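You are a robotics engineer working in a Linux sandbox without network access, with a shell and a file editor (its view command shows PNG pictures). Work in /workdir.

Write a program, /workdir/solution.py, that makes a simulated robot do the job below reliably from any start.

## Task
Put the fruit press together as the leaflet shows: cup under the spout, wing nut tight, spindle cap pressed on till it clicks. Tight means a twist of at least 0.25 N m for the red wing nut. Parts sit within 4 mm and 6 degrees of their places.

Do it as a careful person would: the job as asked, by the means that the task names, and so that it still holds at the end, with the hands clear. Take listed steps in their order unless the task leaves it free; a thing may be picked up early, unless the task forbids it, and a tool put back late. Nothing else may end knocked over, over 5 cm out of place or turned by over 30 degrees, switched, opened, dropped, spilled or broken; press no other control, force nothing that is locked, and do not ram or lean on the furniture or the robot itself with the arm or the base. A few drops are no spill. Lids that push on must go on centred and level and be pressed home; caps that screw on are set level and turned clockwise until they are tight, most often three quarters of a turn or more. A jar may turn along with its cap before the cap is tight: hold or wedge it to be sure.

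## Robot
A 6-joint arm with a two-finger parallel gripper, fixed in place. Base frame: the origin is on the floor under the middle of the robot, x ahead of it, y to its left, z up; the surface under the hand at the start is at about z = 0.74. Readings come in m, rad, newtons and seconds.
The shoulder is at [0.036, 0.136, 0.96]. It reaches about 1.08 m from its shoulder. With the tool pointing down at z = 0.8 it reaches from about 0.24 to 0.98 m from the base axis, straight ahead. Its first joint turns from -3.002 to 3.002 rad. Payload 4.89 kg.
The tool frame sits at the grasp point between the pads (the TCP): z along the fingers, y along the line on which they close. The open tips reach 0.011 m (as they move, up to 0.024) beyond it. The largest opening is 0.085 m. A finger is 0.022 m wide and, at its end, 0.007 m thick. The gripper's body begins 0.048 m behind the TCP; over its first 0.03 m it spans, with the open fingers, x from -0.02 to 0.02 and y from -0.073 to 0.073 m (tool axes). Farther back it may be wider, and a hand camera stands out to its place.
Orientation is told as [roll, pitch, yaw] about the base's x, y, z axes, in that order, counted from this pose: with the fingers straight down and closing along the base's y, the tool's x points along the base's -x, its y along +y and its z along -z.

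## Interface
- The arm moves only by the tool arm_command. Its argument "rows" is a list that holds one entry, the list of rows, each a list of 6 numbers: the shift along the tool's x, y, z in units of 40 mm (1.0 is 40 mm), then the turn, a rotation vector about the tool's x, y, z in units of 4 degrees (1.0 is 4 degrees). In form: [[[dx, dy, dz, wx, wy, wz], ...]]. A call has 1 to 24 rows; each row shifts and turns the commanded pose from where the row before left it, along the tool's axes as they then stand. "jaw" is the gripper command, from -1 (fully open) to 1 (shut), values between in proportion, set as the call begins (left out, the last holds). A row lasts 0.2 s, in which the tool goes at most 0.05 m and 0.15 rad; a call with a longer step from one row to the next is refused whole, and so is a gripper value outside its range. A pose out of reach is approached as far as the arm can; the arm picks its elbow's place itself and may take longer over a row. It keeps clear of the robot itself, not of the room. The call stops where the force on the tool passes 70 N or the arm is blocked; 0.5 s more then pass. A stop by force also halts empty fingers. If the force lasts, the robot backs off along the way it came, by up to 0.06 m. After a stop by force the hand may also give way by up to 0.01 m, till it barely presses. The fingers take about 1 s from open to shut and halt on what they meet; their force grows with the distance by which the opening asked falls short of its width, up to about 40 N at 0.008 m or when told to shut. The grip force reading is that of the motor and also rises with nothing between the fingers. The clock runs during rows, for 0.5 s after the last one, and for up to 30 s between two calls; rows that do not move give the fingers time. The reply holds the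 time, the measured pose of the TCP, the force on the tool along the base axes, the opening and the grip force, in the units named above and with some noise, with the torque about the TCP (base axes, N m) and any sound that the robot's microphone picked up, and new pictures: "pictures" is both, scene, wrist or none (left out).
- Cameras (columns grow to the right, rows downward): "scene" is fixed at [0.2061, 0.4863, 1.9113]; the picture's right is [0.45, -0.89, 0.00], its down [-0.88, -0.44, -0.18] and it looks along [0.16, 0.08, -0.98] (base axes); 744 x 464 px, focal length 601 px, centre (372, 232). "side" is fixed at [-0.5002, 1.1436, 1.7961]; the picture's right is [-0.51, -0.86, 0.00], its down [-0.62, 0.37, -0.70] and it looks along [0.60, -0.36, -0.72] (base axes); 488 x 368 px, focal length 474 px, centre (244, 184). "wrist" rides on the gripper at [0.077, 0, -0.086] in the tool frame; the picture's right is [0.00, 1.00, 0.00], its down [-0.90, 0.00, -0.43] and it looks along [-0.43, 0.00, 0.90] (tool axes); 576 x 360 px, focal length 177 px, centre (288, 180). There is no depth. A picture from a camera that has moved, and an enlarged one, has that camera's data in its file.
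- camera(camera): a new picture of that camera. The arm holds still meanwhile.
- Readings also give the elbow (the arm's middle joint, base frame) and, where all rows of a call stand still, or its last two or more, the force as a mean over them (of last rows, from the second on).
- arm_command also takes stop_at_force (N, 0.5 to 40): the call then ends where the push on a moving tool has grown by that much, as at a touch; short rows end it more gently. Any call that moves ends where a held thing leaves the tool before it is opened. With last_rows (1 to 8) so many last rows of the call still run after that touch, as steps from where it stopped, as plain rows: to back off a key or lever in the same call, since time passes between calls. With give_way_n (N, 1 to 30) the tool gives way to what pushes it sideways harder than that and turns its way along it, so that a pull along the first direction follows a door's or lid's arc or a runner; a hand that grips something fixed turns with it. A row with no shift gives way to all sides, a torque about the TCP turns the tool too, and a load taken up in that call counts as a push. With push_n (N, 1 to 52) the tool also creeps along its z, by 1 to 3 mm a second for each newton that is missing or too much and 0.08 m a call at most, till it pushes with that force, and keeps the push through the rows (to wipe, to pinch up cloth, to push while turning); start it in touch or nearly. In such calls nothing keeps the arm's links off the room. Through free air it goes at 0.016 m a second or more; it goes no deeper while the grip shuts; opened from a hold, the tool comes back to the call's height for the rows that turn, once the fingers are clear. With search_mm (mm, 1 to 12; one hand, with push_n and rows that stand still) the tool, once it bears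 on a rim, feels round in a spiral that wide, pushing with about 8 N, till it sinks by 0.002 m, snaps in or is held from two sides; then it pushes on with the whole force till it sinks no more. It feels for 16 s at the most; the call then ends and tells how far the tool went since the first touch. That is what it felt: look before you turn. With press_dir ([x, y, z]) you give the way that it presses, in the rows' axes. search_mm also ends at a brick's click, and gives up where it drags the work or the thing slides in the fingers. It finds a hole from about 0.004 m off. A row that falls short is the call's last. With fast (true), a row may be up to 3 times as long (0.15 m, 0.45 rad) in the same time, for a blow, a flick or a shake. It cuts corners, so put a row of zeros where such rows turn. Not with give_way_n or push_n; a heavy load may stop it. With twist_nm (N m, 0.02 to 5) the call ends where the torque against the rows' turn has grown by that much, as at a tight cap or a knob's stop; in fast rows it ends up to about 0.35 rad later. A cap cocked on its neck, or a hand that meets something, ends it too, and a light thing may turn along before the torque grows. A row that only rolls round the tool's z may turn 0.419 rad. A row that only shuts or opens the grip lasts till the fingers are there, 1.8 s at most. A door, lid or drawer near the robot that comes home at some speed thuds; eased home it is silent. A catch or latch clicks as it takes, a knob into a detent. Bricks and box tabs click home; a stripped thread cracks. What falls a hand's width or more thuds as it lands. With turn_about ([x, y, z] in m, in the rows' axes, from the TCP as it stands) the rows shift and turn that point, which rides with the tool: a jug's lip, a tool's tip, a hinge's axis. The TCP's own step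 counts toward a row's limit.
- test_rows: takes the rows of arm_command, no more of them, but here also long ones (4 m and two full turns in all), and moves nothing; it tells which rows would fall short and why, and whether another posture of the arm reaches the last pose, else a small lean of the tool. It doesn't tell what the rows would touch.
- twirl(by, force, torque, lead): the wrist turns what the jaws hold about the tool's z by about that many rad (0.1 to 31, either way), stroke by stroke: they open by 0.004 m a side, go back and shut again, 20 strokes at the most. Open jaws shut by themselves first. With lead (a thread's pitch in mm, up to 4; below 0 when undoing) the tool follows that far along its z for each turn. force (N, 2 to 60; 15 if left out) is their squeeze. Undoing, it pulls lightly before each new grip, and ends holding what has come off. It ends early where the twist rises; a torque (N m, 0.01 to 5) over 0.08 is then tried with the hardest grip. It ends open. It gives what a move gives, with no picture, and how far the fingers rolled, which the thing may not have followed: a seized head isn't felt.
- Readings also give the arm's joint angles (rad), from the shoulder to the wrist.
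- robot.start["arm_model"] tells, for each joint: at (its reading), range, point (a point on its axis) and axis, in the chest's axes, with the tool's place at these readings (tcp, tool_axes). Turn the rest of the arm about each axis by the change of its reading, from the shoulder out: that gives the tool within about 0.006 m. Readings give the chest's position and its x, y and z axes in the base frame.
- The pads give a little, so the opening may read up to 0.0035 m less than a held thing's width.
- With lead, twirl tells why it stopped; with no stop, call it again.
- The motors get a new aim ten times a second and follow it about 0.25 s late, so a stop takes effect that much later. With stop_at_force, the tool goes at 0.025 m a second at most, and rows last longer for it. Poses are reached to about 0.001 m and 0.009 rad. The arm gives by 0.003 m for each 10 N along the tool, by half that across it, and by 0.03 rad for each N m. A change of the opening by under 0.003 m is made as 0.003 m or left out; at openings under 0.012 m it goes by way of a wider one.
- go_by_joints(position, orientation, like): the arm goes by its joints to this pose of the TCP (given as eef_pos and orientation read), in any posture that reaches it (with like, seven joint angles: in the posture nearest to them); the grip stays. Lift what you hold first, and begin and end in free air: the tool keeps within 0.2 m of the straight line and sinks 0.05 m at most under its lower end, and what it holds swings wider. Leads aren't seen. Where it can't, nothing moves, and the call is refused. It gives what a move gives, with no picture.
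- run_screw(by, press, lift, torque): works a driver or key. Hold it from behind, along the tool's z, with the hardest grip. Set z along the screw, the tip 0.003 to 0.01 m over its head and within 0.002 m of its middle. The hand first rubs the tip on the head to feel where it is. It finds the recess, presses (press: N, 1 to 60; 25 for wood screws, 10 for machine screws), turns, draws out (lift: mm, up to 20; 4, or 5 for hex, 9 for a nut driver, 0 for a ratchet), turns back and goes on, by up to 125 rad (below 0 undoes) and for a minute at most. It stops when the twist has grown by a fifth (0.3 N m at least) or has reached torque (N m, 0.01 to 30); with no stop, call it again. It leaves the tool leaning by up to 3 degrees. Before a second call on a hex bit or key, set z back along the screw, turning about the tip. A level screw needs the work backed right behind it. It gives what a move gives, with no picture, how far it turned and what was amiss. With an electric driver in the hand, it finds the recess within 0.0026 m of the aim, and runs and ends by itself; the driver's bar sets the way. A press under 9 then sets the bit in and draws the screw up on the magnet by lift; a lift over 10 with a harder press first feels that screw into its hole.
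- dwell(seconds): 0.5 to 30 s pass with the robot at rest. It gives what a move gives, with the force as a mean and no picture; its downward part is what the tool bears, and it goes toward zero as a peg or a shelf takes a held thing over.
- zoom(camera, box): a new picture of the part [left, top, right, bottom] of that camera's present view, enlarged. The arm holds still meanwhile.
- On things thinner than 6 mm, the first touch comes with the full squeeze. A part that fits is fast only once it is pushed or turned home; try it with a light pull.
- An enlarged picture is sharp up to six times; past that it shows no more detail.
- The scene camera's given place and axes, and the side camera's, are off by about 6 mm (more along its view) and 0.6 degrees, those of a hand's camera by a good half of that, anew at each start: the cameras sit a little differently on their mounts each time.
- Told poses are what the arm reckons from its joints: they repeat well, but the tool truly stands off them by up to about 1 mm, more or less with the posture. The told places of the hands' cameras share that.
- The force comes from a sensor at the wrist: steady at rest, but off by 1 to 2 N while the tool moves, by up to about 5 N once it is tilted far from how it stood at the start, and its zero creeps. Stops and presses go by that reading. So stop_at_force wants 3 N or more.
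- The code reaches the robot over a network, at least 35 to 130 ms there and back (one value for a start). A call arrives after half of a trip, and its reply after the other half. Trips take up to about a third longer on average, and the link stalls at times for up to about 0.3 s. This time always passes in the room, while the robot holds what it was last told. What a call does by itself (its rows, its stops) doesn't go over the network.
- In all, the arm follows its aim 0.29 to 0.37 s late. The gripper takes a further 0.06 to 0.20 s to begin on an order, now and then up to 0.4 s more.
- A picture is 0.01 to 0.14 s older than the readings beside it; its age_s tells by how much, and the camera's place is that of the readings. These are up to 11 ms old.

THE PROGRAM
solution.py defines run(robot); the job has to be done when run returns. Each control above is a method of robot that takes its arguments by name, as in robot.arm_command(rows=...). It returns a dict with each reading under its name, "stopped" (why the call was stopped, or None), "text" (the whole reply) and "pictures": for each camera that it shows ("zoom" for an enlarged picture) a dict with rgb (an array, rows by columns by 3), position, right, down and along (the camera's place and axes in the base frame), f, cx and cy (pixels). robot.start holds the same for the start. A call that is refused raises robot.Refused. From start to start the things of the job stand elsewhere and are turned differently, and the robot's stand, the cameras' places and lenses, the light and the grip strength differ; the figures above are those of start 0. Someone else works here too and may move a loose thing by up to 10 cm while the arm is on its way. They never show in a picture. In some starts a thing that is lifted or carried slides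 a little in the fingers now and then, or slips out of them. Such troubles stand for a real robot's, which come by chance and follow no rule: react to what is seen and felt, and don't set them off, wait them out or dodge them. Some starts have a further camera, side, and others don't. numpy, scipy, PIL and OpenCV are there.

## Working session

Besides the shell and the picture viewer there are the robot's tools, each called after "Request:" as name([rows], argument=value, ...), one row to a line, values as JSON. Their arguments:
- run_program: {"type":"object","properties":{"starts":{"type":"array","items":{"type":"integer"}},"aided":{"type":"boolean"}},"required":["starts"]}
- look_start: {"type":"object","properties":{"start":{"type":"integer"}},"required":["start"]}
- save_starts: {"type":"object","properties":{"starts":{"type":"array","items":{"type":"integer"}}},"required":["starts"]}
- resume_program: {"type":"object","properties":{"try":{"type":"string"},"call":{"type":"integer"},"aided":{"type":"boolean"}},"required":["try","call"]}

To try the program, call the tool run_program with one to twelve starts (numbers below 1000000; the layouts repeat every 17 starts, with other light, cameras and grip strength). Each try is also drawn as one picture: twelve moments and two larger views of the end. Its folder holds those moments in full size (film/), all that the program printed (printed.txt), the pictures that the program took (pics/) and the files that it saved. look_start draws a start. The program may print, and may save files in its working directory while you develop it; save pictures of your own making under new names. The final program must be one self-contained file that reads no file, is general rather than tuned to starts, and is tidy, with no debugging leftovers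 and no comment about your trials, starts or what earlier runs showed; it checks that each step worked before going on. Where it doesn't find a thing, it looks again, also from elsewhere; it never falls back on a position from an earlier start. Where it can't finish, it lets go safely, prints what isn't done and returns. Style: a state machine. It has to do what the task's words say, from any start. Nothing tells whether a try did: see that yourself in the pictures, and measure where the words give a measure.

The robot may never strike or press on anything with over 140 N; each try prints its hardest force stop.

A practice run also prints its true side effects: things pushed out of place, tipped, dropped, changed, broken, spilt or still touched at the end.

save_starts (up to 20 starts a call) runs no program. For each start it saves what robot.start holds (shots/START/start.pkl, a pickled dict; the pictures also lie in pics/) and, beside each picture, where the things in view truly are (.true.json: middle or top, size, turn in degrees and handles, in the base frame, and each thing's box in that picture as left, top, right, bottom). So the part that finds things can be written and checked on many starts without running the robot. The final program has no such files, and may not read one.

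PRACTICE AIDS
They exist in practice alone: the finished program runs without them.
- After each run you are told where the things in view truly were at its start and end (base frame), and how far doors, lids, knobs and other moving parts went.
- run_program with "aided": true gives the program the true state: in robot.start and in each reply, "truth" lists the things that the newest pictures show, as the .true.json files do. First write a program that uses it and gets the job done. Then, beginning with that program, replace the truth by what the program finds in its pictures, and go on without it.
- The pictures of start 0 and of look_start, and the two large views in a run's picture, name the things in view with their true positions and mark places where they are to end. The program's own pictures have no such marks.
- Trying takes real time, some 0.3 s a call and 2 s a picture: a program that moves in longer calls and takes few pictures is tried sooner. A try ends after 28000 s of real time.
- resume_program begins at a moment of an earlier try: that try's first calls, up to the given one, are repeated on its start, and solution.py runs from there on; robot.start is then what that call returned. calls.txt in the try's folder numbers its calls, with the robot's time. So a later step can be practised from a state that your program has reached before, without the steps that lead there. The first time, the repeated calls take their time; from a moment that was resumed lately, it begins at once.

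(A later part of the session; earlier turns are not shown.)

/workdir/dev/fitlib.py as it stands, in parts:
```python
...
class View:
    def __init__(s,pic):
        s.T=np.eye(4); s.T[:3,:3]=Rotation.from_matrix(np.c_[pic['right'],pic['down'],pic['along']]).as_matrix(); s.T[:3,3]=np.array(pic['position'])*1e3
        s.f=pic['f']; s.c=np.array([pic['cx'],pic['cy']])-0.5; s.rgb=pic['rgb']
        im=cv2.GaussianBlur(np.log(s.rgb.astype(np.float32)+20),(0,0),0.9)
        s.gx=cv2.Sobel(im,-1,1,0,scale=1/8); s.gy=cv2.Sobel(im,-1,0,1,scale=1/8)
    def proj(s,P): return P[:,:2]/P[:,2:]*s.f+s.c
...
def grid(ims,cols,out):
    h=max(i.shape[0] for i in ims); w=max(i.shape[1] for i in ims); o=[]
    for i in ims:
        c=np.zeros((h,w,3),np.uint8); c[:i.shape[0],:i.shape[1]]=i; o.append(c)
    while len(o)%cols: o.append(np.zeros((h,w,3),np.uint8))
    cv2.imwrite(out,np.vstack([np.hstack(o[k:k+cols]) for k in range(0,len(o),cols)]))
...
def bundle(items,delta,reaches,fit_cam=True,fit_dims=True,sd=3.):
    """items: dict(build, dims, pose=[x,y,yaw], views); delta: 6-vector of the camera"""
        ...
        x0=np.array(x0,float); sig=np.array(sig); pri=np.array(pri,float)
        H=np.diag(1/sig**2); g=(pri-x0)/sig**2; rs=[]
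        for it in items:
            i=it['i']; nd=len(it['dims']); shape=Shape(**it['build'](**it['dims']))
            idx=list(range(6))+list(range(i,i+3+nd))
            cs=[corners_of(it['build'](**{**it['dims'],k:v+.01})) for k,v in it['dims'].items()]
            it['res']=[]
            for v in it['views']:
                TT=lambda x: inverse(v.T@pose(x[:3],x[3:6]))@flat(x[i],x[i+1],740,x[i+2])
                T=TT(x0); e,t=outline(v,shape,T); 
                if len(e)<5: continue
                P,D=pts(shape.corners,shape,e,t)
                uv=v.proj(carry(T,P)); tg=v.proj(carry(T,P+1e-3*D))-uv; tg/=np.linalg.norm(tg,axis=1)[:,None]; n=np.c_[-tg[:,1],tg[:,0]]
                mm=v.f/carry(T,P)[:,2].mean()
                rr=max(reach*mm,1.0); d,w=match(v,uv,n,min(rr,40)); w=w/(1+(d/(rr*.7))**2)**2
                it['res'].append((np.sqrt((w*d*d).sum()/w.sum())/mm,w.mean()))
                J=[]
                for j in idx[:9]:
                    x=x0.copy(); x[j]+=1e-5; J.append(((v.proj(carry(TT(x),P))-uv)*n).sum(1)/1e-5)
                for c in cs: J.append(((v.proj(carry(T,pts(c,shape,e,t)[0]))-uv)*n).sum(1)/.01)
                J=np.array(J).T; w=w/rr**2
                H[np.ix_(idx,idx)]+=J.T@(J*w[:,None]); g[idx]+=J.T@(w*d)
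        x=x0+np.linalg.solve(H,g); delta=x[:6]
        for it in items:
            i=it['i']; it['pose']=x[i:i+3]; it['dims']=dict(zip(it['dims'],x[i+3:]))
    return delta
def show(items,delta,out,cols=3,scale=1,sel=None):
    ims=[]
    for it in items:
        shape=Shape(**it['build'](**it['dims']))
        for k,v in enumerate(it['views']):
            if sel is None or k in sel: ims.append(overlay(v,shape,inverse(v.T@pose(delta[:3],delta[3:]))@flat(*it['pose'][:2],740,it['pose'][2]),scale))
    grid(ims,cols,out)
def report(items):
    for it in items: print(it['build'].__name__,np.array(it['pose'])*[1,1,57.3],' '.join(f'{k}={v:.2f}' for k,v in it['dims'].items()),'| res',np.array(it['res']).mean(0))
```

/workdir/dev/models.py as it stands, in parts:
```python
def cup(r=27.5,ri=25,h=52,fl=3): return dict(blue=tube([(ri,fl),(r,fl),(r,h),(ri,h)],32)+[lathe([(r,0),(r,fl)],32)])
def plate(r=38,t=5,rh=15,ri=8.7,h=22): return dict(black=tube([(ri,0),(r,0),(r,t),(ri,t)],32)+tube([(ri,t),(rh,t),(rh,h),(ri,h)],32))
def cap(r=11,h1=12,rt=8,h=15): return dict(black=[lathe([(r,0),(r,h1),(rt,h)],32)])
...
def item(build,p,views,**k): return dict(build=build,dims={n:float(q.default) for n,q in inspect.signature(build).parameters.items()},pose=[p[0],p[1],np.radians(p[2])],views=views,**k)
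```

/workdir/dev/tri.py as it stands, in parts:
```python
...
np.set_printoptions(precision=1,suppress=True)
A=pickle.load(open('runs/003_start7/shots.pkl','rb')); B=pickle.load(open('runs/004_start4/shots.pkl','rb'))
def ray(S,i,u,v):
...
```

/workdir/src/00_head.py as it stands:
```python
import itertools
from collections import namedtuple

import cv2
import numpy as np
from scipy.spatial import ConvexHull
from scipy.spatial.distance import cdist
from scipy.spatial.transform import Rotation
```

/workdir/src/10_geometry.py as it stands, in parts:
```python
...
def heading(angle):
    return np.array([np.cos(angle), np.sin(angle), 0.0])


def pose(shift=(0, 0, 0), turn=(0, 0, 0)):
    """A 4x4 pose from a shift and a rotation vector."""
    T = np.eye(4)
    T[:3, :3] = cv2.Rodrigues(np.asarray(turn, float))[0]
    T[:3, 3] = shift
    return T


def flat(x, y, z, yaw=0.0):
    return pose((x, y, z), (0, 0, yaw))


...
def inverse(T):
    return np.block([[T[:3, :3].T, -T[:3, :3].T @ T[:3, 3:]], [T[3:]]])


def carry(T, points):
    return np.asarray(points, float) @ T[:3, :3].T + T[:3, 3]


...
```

View /workdir/pics/m1.png

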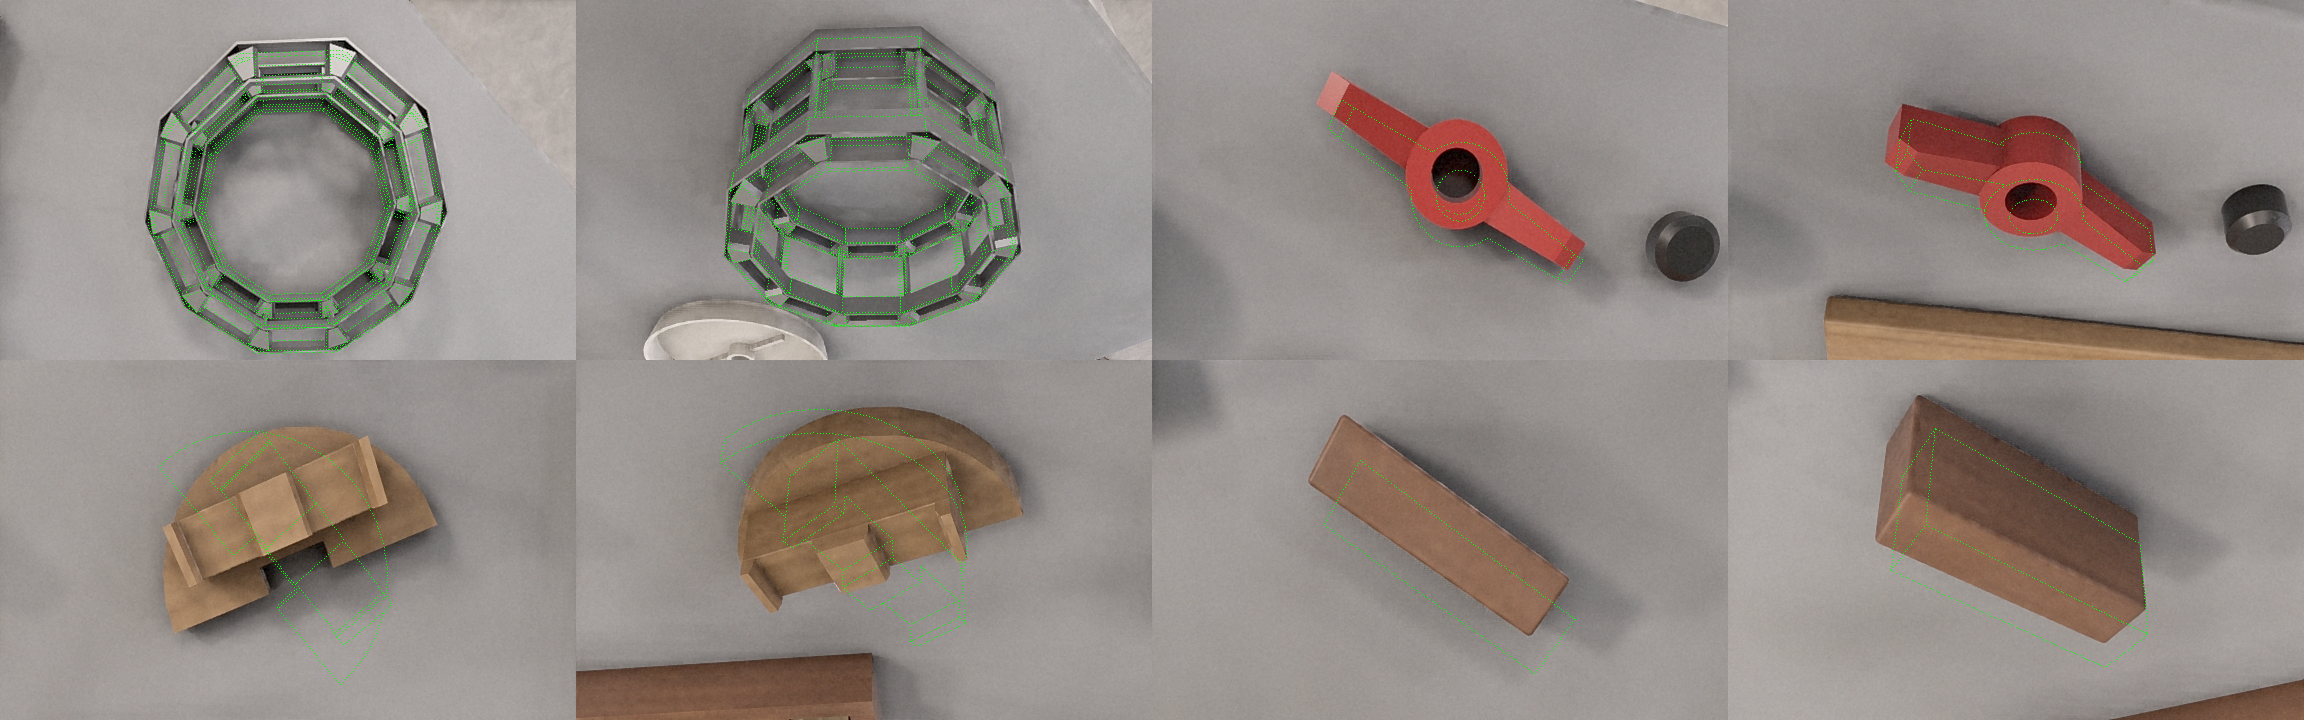

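```bash
cd /workdir; cat > dev/f1.py <<'E'
exec(open('dev/fitlib.py').read()); exec(open('dev/models.py').read())
A=pickle.load(open('runs/003_start7/shots.pkl','rb'))
V=lambda S,*n:[View(s['pic']) for s in S if s['name'].startswith(n)]
d=pickle.load(open('dev/dA.pkl','rb'))
def at(v,u,w,z):
    T=v.T@pose(d[:3],d[3:]); r=T[:3,:3]@np.r_[(np.array([u,w])-v.c)/v.f,1]; return T[:3,3]+r*(740+z-T[2,3])/r[2]
def ang(v): return np.degrees(np.arctan2(v[1],v[0]))
b=V(A,'board'); p,q=at(b[0],437,164,12),at(b[0],175,272,12); print(np.linalg.norm(p-q)); yb=ang(q-p); yb=yb+90 if (heading(np.radians(yb+90))@(at(b[0],290,70,12)-p))>0 else yb-90
cb=(p+q)/2-2.5*heading(np.radians(yb))
n=V(A,'nut'); k=V(A,'block'); p,q=at(k[0],175,88,38),at(k[0],400,247,38)
items=[item(cup,(468.5,379.4,0),V(A,'cup'),yaw=0,fix=('h',)),item(plate,(535.3,292,0),V(A,'plate'),yaw=0),item(cap,(288.4,512.5,0),V(A,'cap'),yaw=0),item(cage,(137,731,-22),V(A,'cage'),fix=('h','ro'))]
items+=[item(nut,(*at(n[0],304,174,21)[:2],-63),n),item(board,(*cb[:2],yb),b),item(block,(*((p+q)/2)[:2],ang(p-q)),k,fix=('a','b','h'))]
d=bundle(items,d,[2,1.5,1],fit_dims=False,fit_cam=False); report(items)
d=bundle(items,d,[1.5,1.5,1,1,1,.7,.7,.5,.5,.4,.3,.3],sd=.5); print(d*[1,1,1,57,57,57]); report(items)
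show([items[i] for i in (1,4,5)],d,'pics/m1.png',sel=(0,1,3),cols=3)
show([items[i] for i in (3,)],d,'pics/m2.png',sel=(0,2),cols=2,scale=2)
pickle.dump(d,open('dev/dA.pkl','wb'))
E
time python3 dev/f1.py
```

```text
109.95189262492441
cup [468.54 379.4   -0.  ] r=27.50 ri=25.00 h=52.00 fl=3.00 | res [0.37 0.47]
plate [535.09 291.75   0.  ] r=38.00 t=5.00 rh=15.00 ri=8.70 h=22.00 | res [0.4  0.29]
cap [287.92 512.31  -0.  ] r=11.00 h1=12.00 rt=8.00 h=15.00 | res [0.42 0.35]
cage [137.08 731.   -21.97] ro=69.00 ri=53.00 si=55.70 so=66.30 sw=14.80 z1=12.00 z2=54.00 h=66.00 ch=3.00 cw=1.30 rr=2.00 rp=64.00 | res [0.44 0.3 ]
nut [341.81 447.88 -62.66] r=16.00 ri=7.80 h=21.00 L=46.00 w0=6.50 w1=4.50 zb0=3.00 zb1=8.00 zt0=20.00 L1=41.00 zt1=27.00 ze=22.00 | res [0.42 0.38]
board [ 586.63  433.82 -118.86] R=53.50 x0=2.50 t=12.00 nx=13.00 ny=13.00 c0=16.00 c1=38.00 cy=35.00 zs=34.00 ky=7.50 ey=31.00 h=42.00 | res [0.44 0.32]
block [674.1  265.82 -98.61] a=38.00 b=10.00 h=38.00 | res [0.44 0.41]
[-1.99  2.19 -7.    0.53  0.09 -0.77]
cup [469.05 379.3    0.  ] r=27.14 ri=24.95 h=52.00 fl=2.44 | res [0.14 0.2 ]
plate [534.99 291.12   0.  ] r=37.61 t=4.83 rh=14.60 ri=8.58 h=22.45 | res [0.14 0.15]
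cap [288.5  512.01  -0.  ] r=11.30 h1=11.42 rt=8.16 h=14.65 | res [0.13 0.23]
cage [137.51 731.22 -21.81] ro=69.00 ri=53.06 si=55.72 so=66.34 sw=15.20 z1=12.32 z2=54.42 h=66.00 ch=3.90 cw=0.94 rr=2.04 rp=63.74 | res [0.24 0.19]
nut [342.36 448.41 -63.13] r=16.32 ri=8.12 h=20.19 L=46.66 w0=7.24 w1=4.80 zb0=2.69 zb1=10.10 zt0=19.34 L1=41.09 zt1=26.98 ze=22.76 | res [0.14 0.3 ]
board [ 587.43  434.14 -118.45] R=54.66 x0=3.21 t=13.86 nx=13.79 ny=13.10 c0=16.82 c1=38.37 cy=36.07 zs=34.59 ky=8.25 ey=31.58 h=41.56 | res [0.14 0.28]
block [674.82 265.76 -98.08] a=38.00 b=10.00 h=38.00 | res [0.14 0.21]
real	0m13.390s
user	0m20.863s
sys	0m0.476s
```

View /workdir/pics/m1.png

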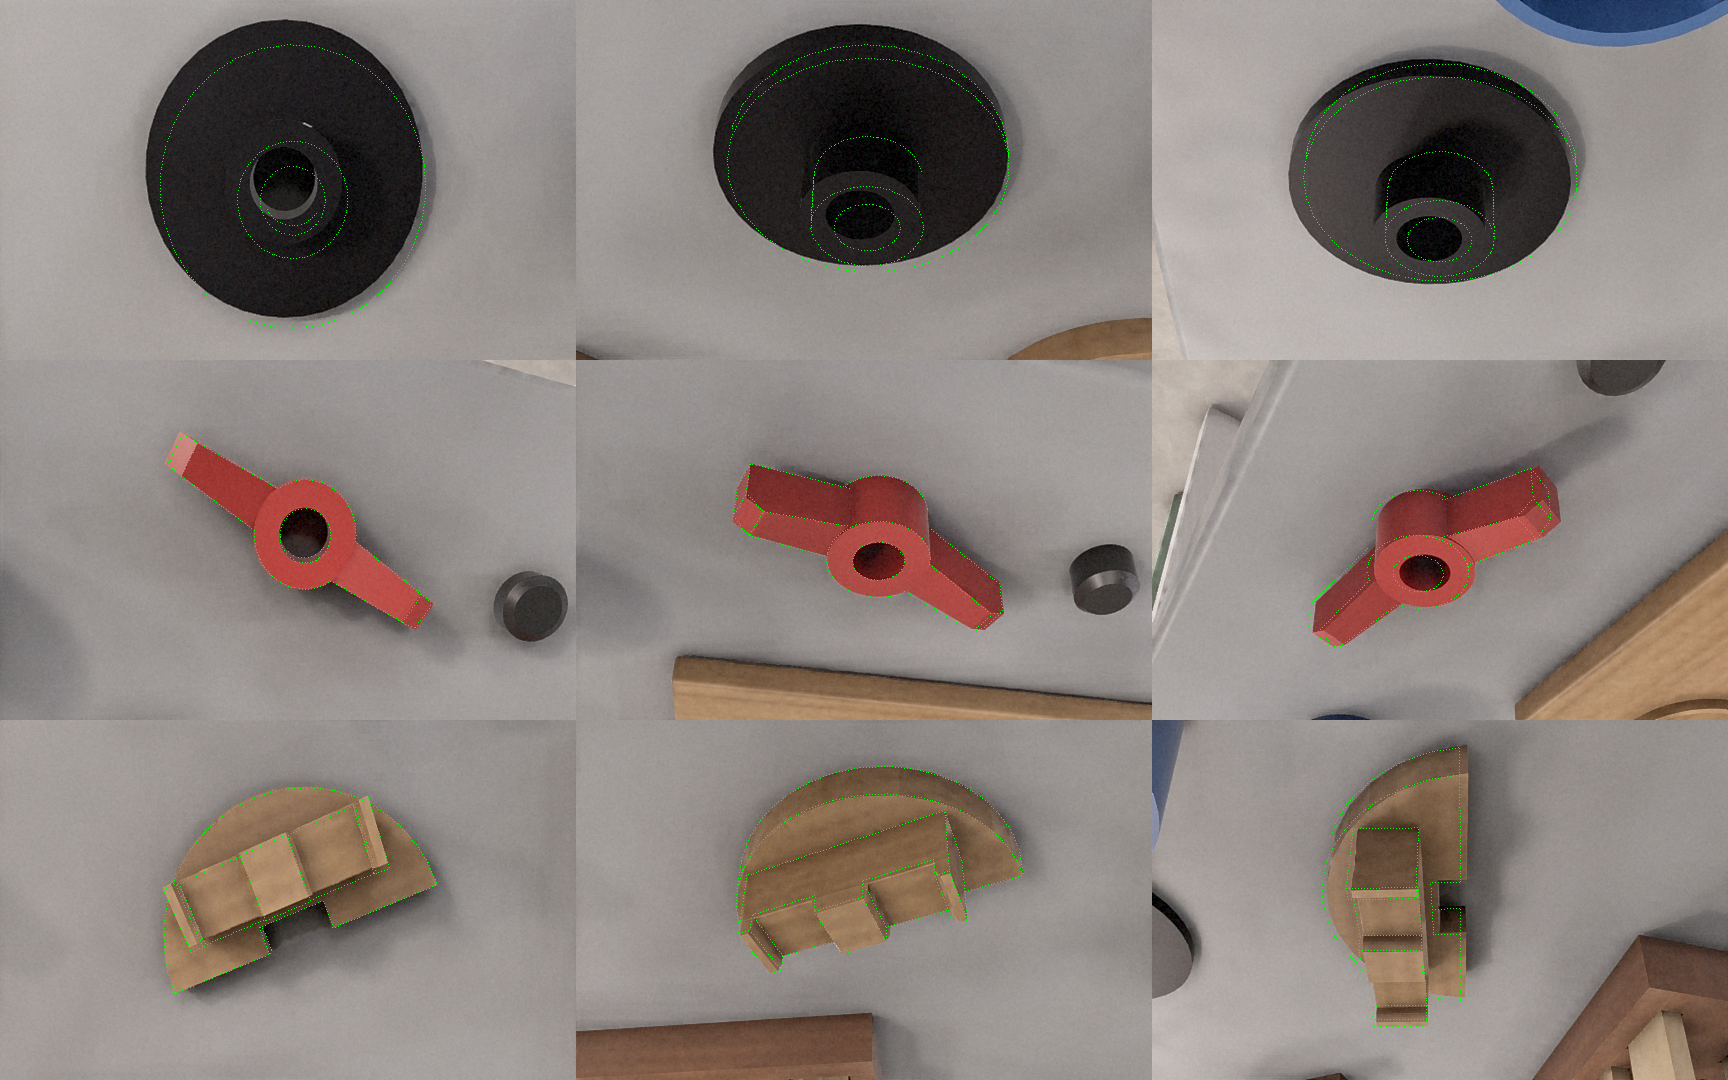

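```bash
cd /workdir; sed -i 's/def plate(r=38,t=5,rh=15,ri=8.7,h=22)/def plate(r=40,t=5,rh=15,ri=8.7,h=21)/; s/def cup(r=27.5,ri=25,h=52,fl=3): return dict(blue=tube(\[(ri,fl),(r,fl),(r,h),(ri,h)\],32)+\[lathe(\[(r,0),(r,fl)\],32)\])/def cup(r=27.5,ri=25,h=52,fl=3,rb=27.5,rbi=25): return dict(blue=tube([(rbi,0),(rb,0),(r,h),(ri,h)],32)+[lathe([(rb-1,0),(rb-1,fl)],32)])/' dev/models.py
cat > dev/f1.py <<'E'
exec(open('dev/fitlib.py').read()); exec(open('dev/models.py').read())
A=pickle.load(open('runs/003_start7/shots.pkl','rb'))
V=lambda S,*n:[View(s['pic']) for s in S if s['name'].startswith(n)]
d=np.zeros(6)
items=[item(cup,(468,380,0),V(A,'cup'),yaw=0,fix=('h',)),item(plate,(534,290,0),V(A,'plate'),yaw=0),item(cap,(288.4,512.5,0),V(A,'cap'),yaw=0),item(cage,(137,731,-22),V(A,'cage'),fix=('h','ro'))]
items+=[item(nut,(342,448,-63),V(A,'nut')),item(board,(587,434,-118.5),V(A,'board')),item(block,(674.8,265.8,-98),V(A,'block'),fix=('a','b','h'))]
d=bundle(items,d,[5,5,4,4,3,3,3,2,2,2],fit_dims=False); print(d*[1,1,1,57,57,57]);
d=bundle(items,d,[2,2,2,2,1.5,1.5,1.5,1.5,1,1,1,1,.7,.7,.5,.5,.4,.3,.3],sd=.7); print(d*[1,1,1,57,57,57]); report(items)
show([items[i] for i in (0,1,5)],d,'pics/m1.png',sel=(0,1,3),cols=3)
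pickle.dump(d,open('dev/dA.pkl','wb'))
B=pickle.load(open('runs/004_start4/shots.pkl','rb'))
d=np.zeros(6)
e=heading(np.radians(-43+90)); S=np.array([364,528,0])+46*e
Pn=np.array([257,902,0])+18.5*heading(np.radians(133+90))
items=[item(stand,(S[0],S[1],-43-90),V(B,'stand','tip','fork'),fix=('w','h')),item(pan,(Pn[0],Pn[1],43),V(B,'pan'),fix=('h',)),item(cage,(197,665,26+18),V(B,'cage','slot'),fix=('h','ro')),item(rack,(748.6,472.4,-51),V(B,'rack','stave'),fix=('z',))]
d=bundle(items,d,[5,5,4,4,3,3,2,2],fit_dims=False); print(d*[1,1,1,57,57,57]);
d=bundle(items,d,[2,2,2,2,1.5,1.5,1.5,1,1,1,.7,.7,.5,.5,.4,.3,.3],sd=1); print(d*[1,1,1,57,57,57]); report(items)
pickle.dump((d,[(i['pose'],i['dims']) for i in items]),open('dev/dB.pkl','wb'))
items[0]['views']=[items[0]['views'][i] for i in (1,2,6,7,8,11)]
items[2]['views']=[items[2]['views'][i] for i in (2,5)];items[3]['views']=items[3]['views'][4:5]
show(items,d,'pics/m2.png',cols=3)
E
time python3 dev/f1.py
```

```text
[-2.74  1.6  -0.63  0.53 -0.03  0.1 ]
[-2.2  -0.18 -3.17 -0.09 -0.18  0.01]
cup [469.   379.51   0.  ] r=28.14 ri=25.52 h=52.00 fl=1.42 rb=24.29 rbi=23.29 | res [0.12 0.46]
plate [534.05 287.7   -0.  ] r=38.11 t=5.97 rh=15.08 ri=8.70 h=22.21 | res [0.09 0.59]
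cap [289.49 511.73   0.  ] r=10.99 h1=12.13 rt=8.03 h=15.26 | res [0.07 0.69]
cage [137.68 730.79 -22.1 ] ro=69.00 ri=55.32 si=56.95 so=67.30 sw=14.60 z1=14.53 z2=54.18 h=66.00 ch=3.28 cw=1.42 rr=0.45 rp=65.66 | res [0.22 0.34]
nut [343.77 449.94 -63.9 ] r=16.07 ri=8.05 h=20.09 L=46.23 w0=6.88 w1=4.92 zb0=2.42 zb1=10.05 zt0=18.92 L1=40.23 zt1=26.18 ze=24.14 | res [0.12 0.47]
board [ 588.64  434.64 -119.28] R=53.46 x0=2.61 t=14.32 nx=13.15 ny=13.05 c0=18.07 c1=38.14 cy=35.18 zs=36.16 ky=7.99 ey=32.22 h=42.49 | res [0.11 0.5 ]
block [676.4  266.22 -99.03] a=38.00 b=10.00 h=38.00 | res [0.16 0.22]
[ 0.37 -5.16 -4.67 -0.53 -0.3   0.2 ]
[-1.75 -1.38 -3.98  0.46  0.   -0.01]
stand [ 393.79  559.63 -133.38] x0=-70.40 x1=164.77 w=72.00 t=12.07 cx=124.36 cr=32.22 cri=29.16 cz=17.92 pr=55.77 pz0=79.81 pz=79.82 fr=44.59 fz=20.48 nr=22.21 al=95.29 aw=20.91 px=84.65 pi_=14.88 ph=97.51 sr=6.34 sz=197.82 tr=6.12 h=211.00 | res [0.22 0.3 ]
pan [244.35 891.25  41.74] rb=77.80 rt=81.31 rbi=73.32 rti=81.32 fl=0.27 h=22.00 bo=11.94 bi=8.47 bh=16.11 rl=47.67 rw=0.23 rh=7.65 sl=115.34 so=13.89 si=11.06 sh=20.72 | res [0.19 0.56]
cage [197.36 665.84  43.98] ro=69.00 ri=54.81 si=56.74 so=66.76 sw=14.71 z1=9.49 z2=54.09 h=66.00 ch=5.24 cw=1.22 rr=1.39 rp=65.47 | res [0.14 0.4 ]
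rack [749.36 473.24 -50.78] a=116.99 b=41.38 h=27.76 px=44.95 py=23.99 w=14.02 t=4.52 z=96.00 | res [0.13 0.66]
real	0m49.119s
user	1m17.450s
sys	0m0.859s
```

View /workdir/pics/m2.png

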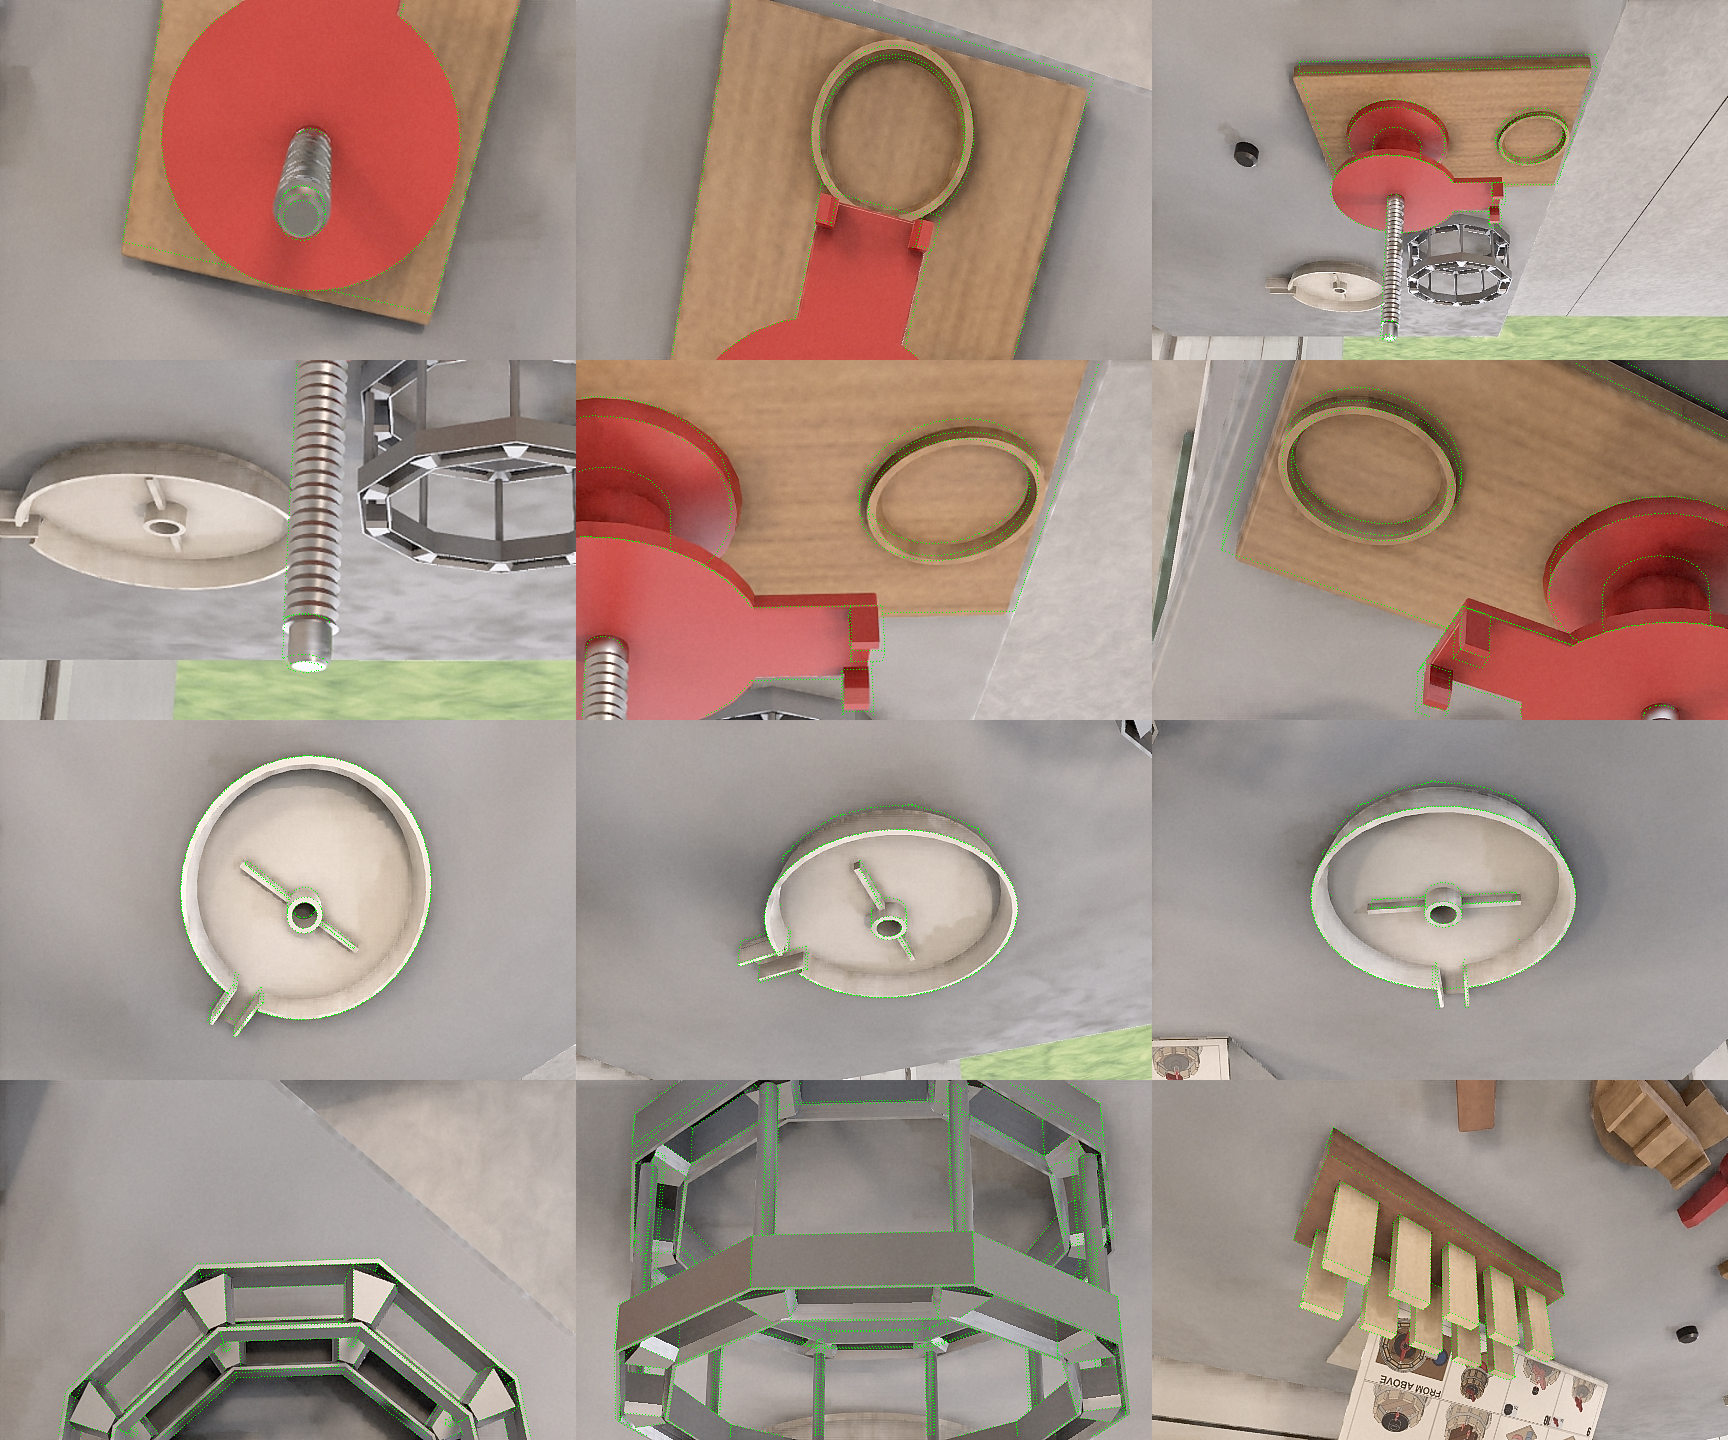

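```bash
cd /workdir; python3 - <<'E'
s=open('dev/fitlib.py').read()
s=s.replace("""                J=np.array(J).T; w=w/rr**2
                H[np.ix_(idx,idx)]+=J.T@(J*w[:,None]); g[idx]+=J.T@(w*d)
        x=x0+np.linalg.solve(H,g); delta=x[:6]""","""                J=np.array(J).T; w=w/rr**2
                K=J[:,:3]; Hk=K.T@(K*w[:,None])+np.eye(3)/pv**2; Hjk=J.T@(K*w[:,None]); gk=K.T@(w*d)-v.off/pv**2
                H[np.ix_(idx,idx)]+=J.T@(J*w[:,None])-Hjk@np.linalg.solve(Hk,Hjk.T); g[idx]+=J.T@(w*d)-Hjk@np.linalg.solve(Hk,gk)
                back.append((v,idx,Hk,Hjk,gk))
        dx=np.linalg.solve(H,g); x=x0+dx; delta=x[:6]
        for v,idx,Hk,Hjk,gk in back: v.off=v.off+np.linalg.solve(Hk,gk-Hjk.T@dx[idx])""")
s=s.replace("rs=[]","back=[]").replace("sd=3.):","sd=3.,pv=.3):").replace("pose(x[:3],x[3:6]))@flat(x[i]","pose(x[:3]+v.off,x[3:6]))@flat(x[i]").replace("pose(delta[:3],delta[3:]))@flat(*it","pose(delta[:3]+v.off,delta[3:]))@flat(*it").replace("s.f=pic['f'];","s.off=np.zeros(3); s.f=pic['f'];")
open('dev/fitlib.py','w').write(s)
s=open('dev/models.py').read()
import re
def setd(name,txt):
    global s
    s=re.sub(r'def %s\(.*?\):'%name,'def %s(%s):'%(name,txt),s,count=1)
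setd('cup','r=27.5,ri=25,h=52,fl=3,rb=25,rbi=22.5')
setd('plate','r=38,t=6,rh=15,ri=8.7,h=22')
setd('nut','r=16,ri=8,h=20,L=46,w0=7,w1=5,zb0=2,zb1=10,zt0=19,L1=40,zt1=26,ze=24')
setd('board','R=53.3,x0=2.5,t=14,nx=13,ny=13,c0=18,c1=38,cy=35,zs=36,ky=8,ey=32,h=42')
setd('cage','ro=69,ri=54,si=56.5,so=66.5,sw=14.7,z1=14,z2=54,h=66,ch=4,cw=1.3,rr=2,rp=65.5')
setd('pan','rb=76,rt=81,rbi=73.5,rti=78.5,fl=3,h=22,bo=12,bi=8.5,bh=17,rl=48,rw=1.5,rh=9,sl=117,so=14,si=11.5,sh=21')
setd('stand','x0=-74,x1=162,w=72,t=14,cx=124,cr=32,cri=29,cz=19,pr=56,pz0=74,pz=81,fr=44.5,fz=21,nr=20,al=95,aw=21,px=85,pi_=15,ph=97,sr=7,sz=198,tr=6,h=211')
setd('rack','a=117,b=41.5,h=28,px=45,py=24,w=14,t=4.5,z=96')
open('dev/models.py','w').write(s)
E
cat > dev/f2.py <<'E'
exec(open('dev/fitlib.py').read()); exec(open('dev/models.py').read())
V=lambda S,*n:[View(s['pic']) for s in S if s['name'].startswith(n)]
B=pickle.load(open('runs/004_start4/shots.pkl','rb'))
d,o=pickle.load(open('dev/dB.pkl','rb')); o=[(p[0],p[1],np.degrees(p[2])) for p,_ in o]
items=[item(stand,o[0],V(B,'stand','tip','fork'),fix=('w','h')),item(pan,o[1],V(B,'pan'),fix=('h',)),item(cage,o[2],V(B,'cage','slot'),fix=('h','ro')),item(rack,o[3],V(B,'rack','stave'),fix=('z',))]
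d=bundle(items,d,[1,1,1,.7],fit_dims=False); print(d*[1,1,1,57,57,57]);
d=bundle(items,d,[.8,.8,.8,.7,.7,.7,.5,.5,.5,.4,.3,.3],sd=.4); print(d*[1,1,1,57,57,57]); report(items)
for it in items: print([np.round(v.off,1).tolist() for v in it['views']])
pickle.dump((d,[(i['pose'],i['dims']) for i in items]),open('dev/dB2.pkl','wb'))
items[0]['views']=[items[0]['views'][i] for i in (8,11)]
items[1]['views']=items[1]['views'][1:]
items[2]['views']=[items[2]['views'][i] for i in (1,5)]
show(items[:3],d,'pics/m2.png',cols=2,scale=1.7)
A=pickle.load(open('runs/003_start7/shots.pkl','rb')); d=pickle.load(open('dev/dA.pkl','rb'))
items=[item(cup,(469,379.5,0),V(A,'cup'),yaw=0,fix=('h',)),item(plate,(534,287.7,0),V(A,'plate'),yaw=0),item(cap,(289.5,511.7,0),V(A,'cap'),yaw=0),item(cage,(137.7,730.8,-22.1),V(A,'cage'),fix=('h','ro'))]
items+=[item(nut,(343.8,450,-63.9),V(A,'nut')),item(board,(588.6,434.6,-119.3),V(A,'board')),item(block,(676.4,266.2,-99),V(A,'block'))]
d=bundle(items,d,[1,1,1,.7],fit_dims=False); print(d*[1,1,1,57,57,57]);
d=bundle(items,d,[.8,.8,.8,.7,.7,.7,.5,.5,.5,.4,.3,.3],sd=.4); print(d*[1,1,1,57,57,57]); report(items)
show([items[i] for i in (0,5,6)],d,'pics/m1.png',sel=(0,1,3),cols=3)
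E
time python3 dev/f2.py
```

```text
[-1.79 -1.07 -3.81  0.52 -0.    0.01]
[-1.76 -1.14 -4.42  0.52 -0.05  0.03]
stand [ 393.71  559.05 -133.39] x0=-75.93 x1=161.45 w=72.00 t=14.06 cx=123.89 cr=32.24 cri=29.15 cz=17.95 pr=55.83 pz0=73.82 pz=79.72 fr=45.87 fz=21.67 nr=19.91 al=95.46 aw=19.86 px=84.09 pi_=15.14 ph=96.88 sr=7.52 sz=198.23 tr=6.04 h=211.00 | res [0.2  0.38]
pan [244.38 890.92  42.46] rb=75.76 rt=81.39 rbi=73.10 rti=78.28 fl=3.80 h=22.00 bo=11.93 bi=8.47 bh=16.06 rl=47.96 rw=1.88 rh=9.79 sl=118.15 so=14.64 si=11.08 sh=19.86 | res [0.16 0.63]
cage [197.43 665.58  43.95] ro=69.00 ri=54.89 si=57.04 so=66.91 sw=14.74 z1=14.10 z2=53.98 h=66.00 ch=4.94 cw=1.21 rr=1.74 rp=65.63 | res [0.1  0.54]
rack [749.31 472.88 -50.86] a=117.02 b=41.51 h=27.92 px=44.98 py=24.01 w=14.03 t=4.54 z=96.00 | res [0.12 0.68]
[[0.4, 0.1, -0.2], [0.1, -0.1, -0.1], [0.5, -0.1, -0.4], [0.0, 0.2, 0.3], [0.1, -0.3, -0.1], [-0.1, 0.2, 0.3], [-0.2, -0.0, -0.3], [-0.3, 0.1, -0.0], [-0.1, -0.0, -0.1], [-0.2, 0.2, 0.1], [-0.1, 0.3, -0.0], [-0.3, 0.3, -0.0]]
[[0.1, 0.1, -0.1], [0.0, -0.0, -0.1], [0.0, -0.1, 0.2]]
[[0.1, -0.1, 0.0], [0.1, -0.1, -0.1], [0.0, -0.0, -0.1], [-0.0, -0.1, 0.1], [-0.1, -0.2, 0.2], [-0.1, -0.1, 0.0]]
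[[-0.1, 0.0, 0.1], [-0.2, -0.0, 0.2], [0.0, 0.0, 0.1], [0.0, -0.1, 0.1], [0.2, -0.1, -0.0], [0.2, -0.1, 0.0]]
[-2.11  0.04 -2.01  0.05 -0.2  -0.  ]
[-2.28 -0.57 -2.23 -0.08 -0.14 -0.01]
cup [468.9  379.51   0.  ] r=28.05 ri=25.44 h=52.00 fl=3.00 rb=24.86 rbi=22.58 | res [0.06 0.74]
plate [533.93 287.82  -0.  ] r=37.99 t=5.86 rh=15.04 ri=8.66 h=22.04 | res [0.07 0.65]
cap [289.46 511.74   0.  ] r=10.98 h1=11.99 rt=7.98 h=15.08 | res [0.05 0.8 ]
cage [137.81 730.72 -22.03] ro=69.00 ri=54.58 si=56.92 so=66.80 sw=14.76 z1=13.85 z2=54.18 h=66.00 ch=6.32 cw=1.11 rr=1.84 rp=66.11 | res [0.2  0.36]
nut [343.66 450.   -63.93] r=15.99 ri=8.03 h=19.94 L=46.14 w0=6.94 w1=4.81 zb0=2.62 zb1=9.85 zt0=18.96 L1=40.11 zt1=25.93 ze=23.88 | res [0.08 0.7 ]
board [ 588.55  434.71 -119.26] R=53.33 x0=2.54 t=13.99 nx=12.83 ny=12.88 c0=17.89 c1=37.96 cy=35.09 zs=35.68 ky=7.97 ey=32.13 h=42.07 | res [0.09 0.6 ]
block [676.56 266.38 -99.73] a=37.72 b=9.70 h=36.95 | res [0.09 0.55]
real	0m25.470s
user	0m40.173s
sys	0m0.468s
```

View /workdir/pics/m2.png

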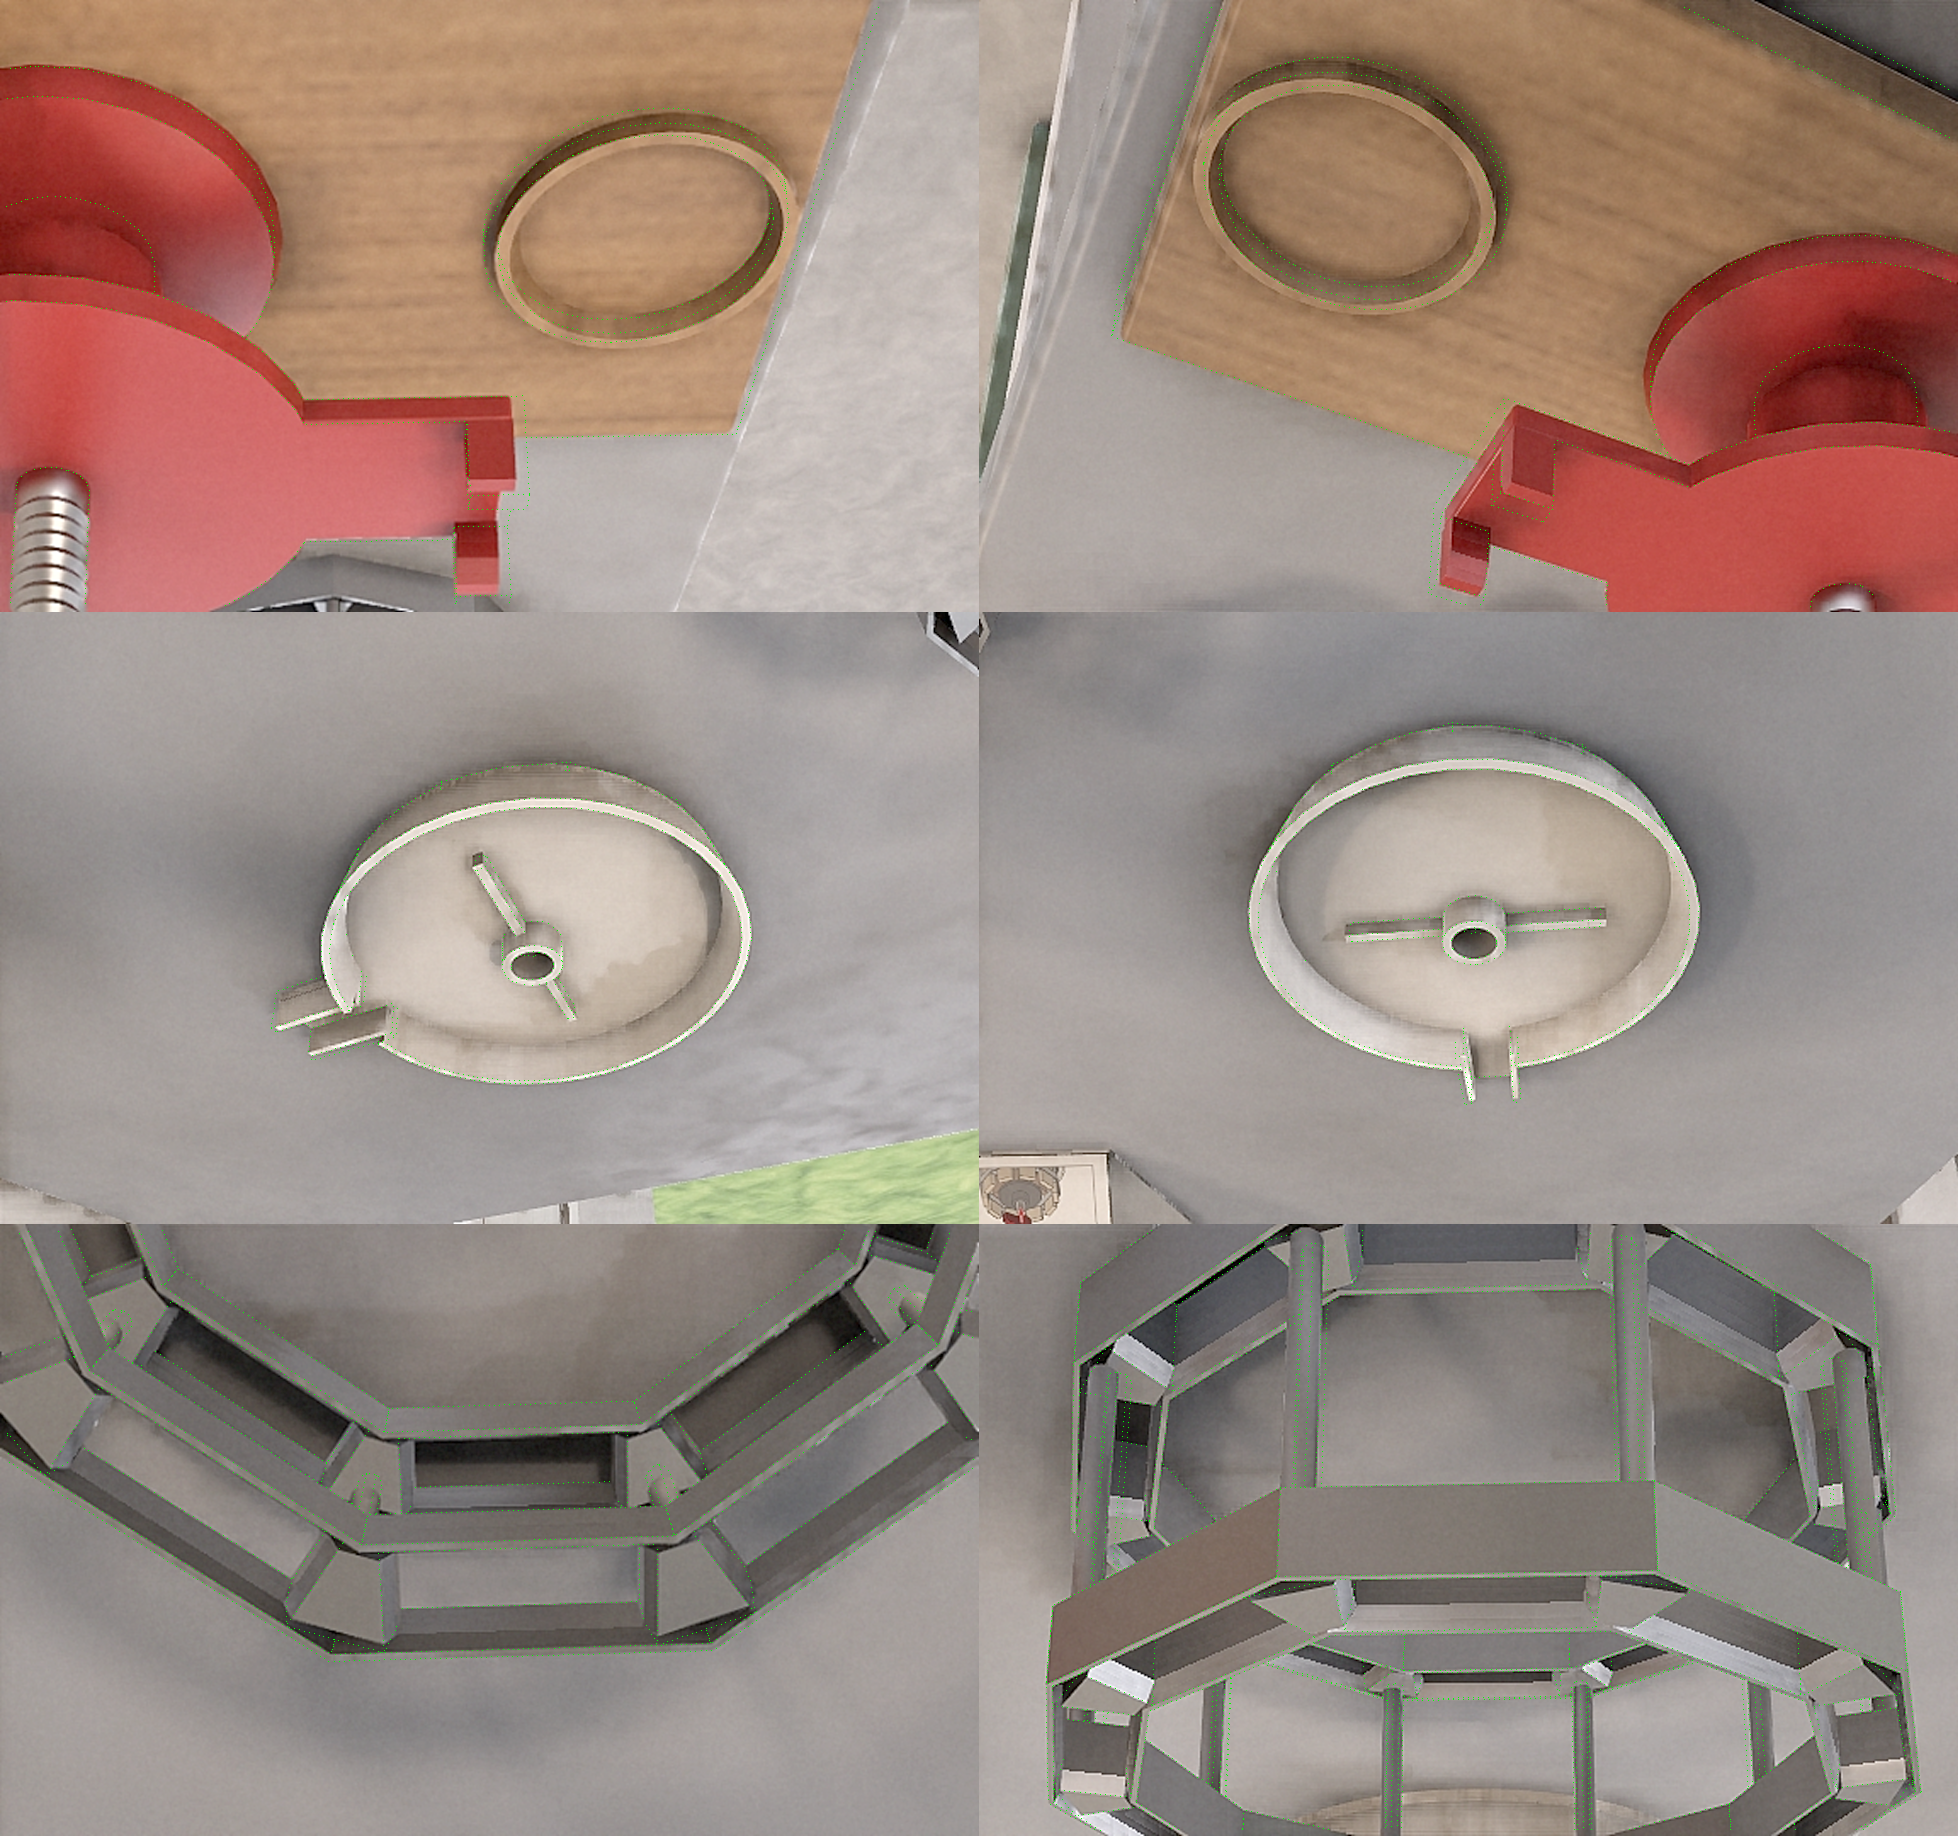

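```bash
cd /workdir; cat > dev/g1.py <<'E'
exec(open('dev/fitlib.py').read())
B=pickle.load(open('runs/004_start4/shots.pkl','rb'))
ims=[]
for i,ax,off in ((31,1,(0,0)),(37,0,(0,0))):
    s=B[i]; v=View(s['pic']); T=np.eye(4); T[:3,:3]=s['R']; T[:3,3]=np.array(s['p'])*1e3
    k=5; a,z=np.meshgrid(np.arange(-80 if ax else -70,80 if ax else 110,1/k),np.arange(-170,40,1/k))
    P=np.zeros((a.size,3)); P[:,ax]=a.ravel(); P[:,2]=z.ravel()
    uv=v.proj(carry(inverse(v.T)@T,P)).reshape(*a.shape,2).astype(np.float32)
    im=cv2.remap(v.rgb[:,:,::-1].copy(),uv,None,cv2.INTER_CUBIC); im=(255*(im/255.)**.6).astype(np.uint8)
    for q in range(-170,120,10):
        c=int((q-a[0,0])*k); r=int((q-z[0,0])*k)
        if 0<=c<im.shape[1]: im[::4,c]=(0,255,0); cv2.putText(im,str(q),(c+1,12),0,.4,(0,0,255),1)
        if 0<=r<im.shape[0]: im[r,::4]=(0,255,0); cv2.putText(im,str(q),(1,r-2),0,.4,(0,0,255),1)
    ims.append(im); print(carry(inverse(T),v.T[:3,3]))
grid(ims,2,'pics/m1.png')
E
python3 dev/g1.py
```

```text
[-696.28  -35.64  -27.24]
[-40.18 694.83 -28.96]
```

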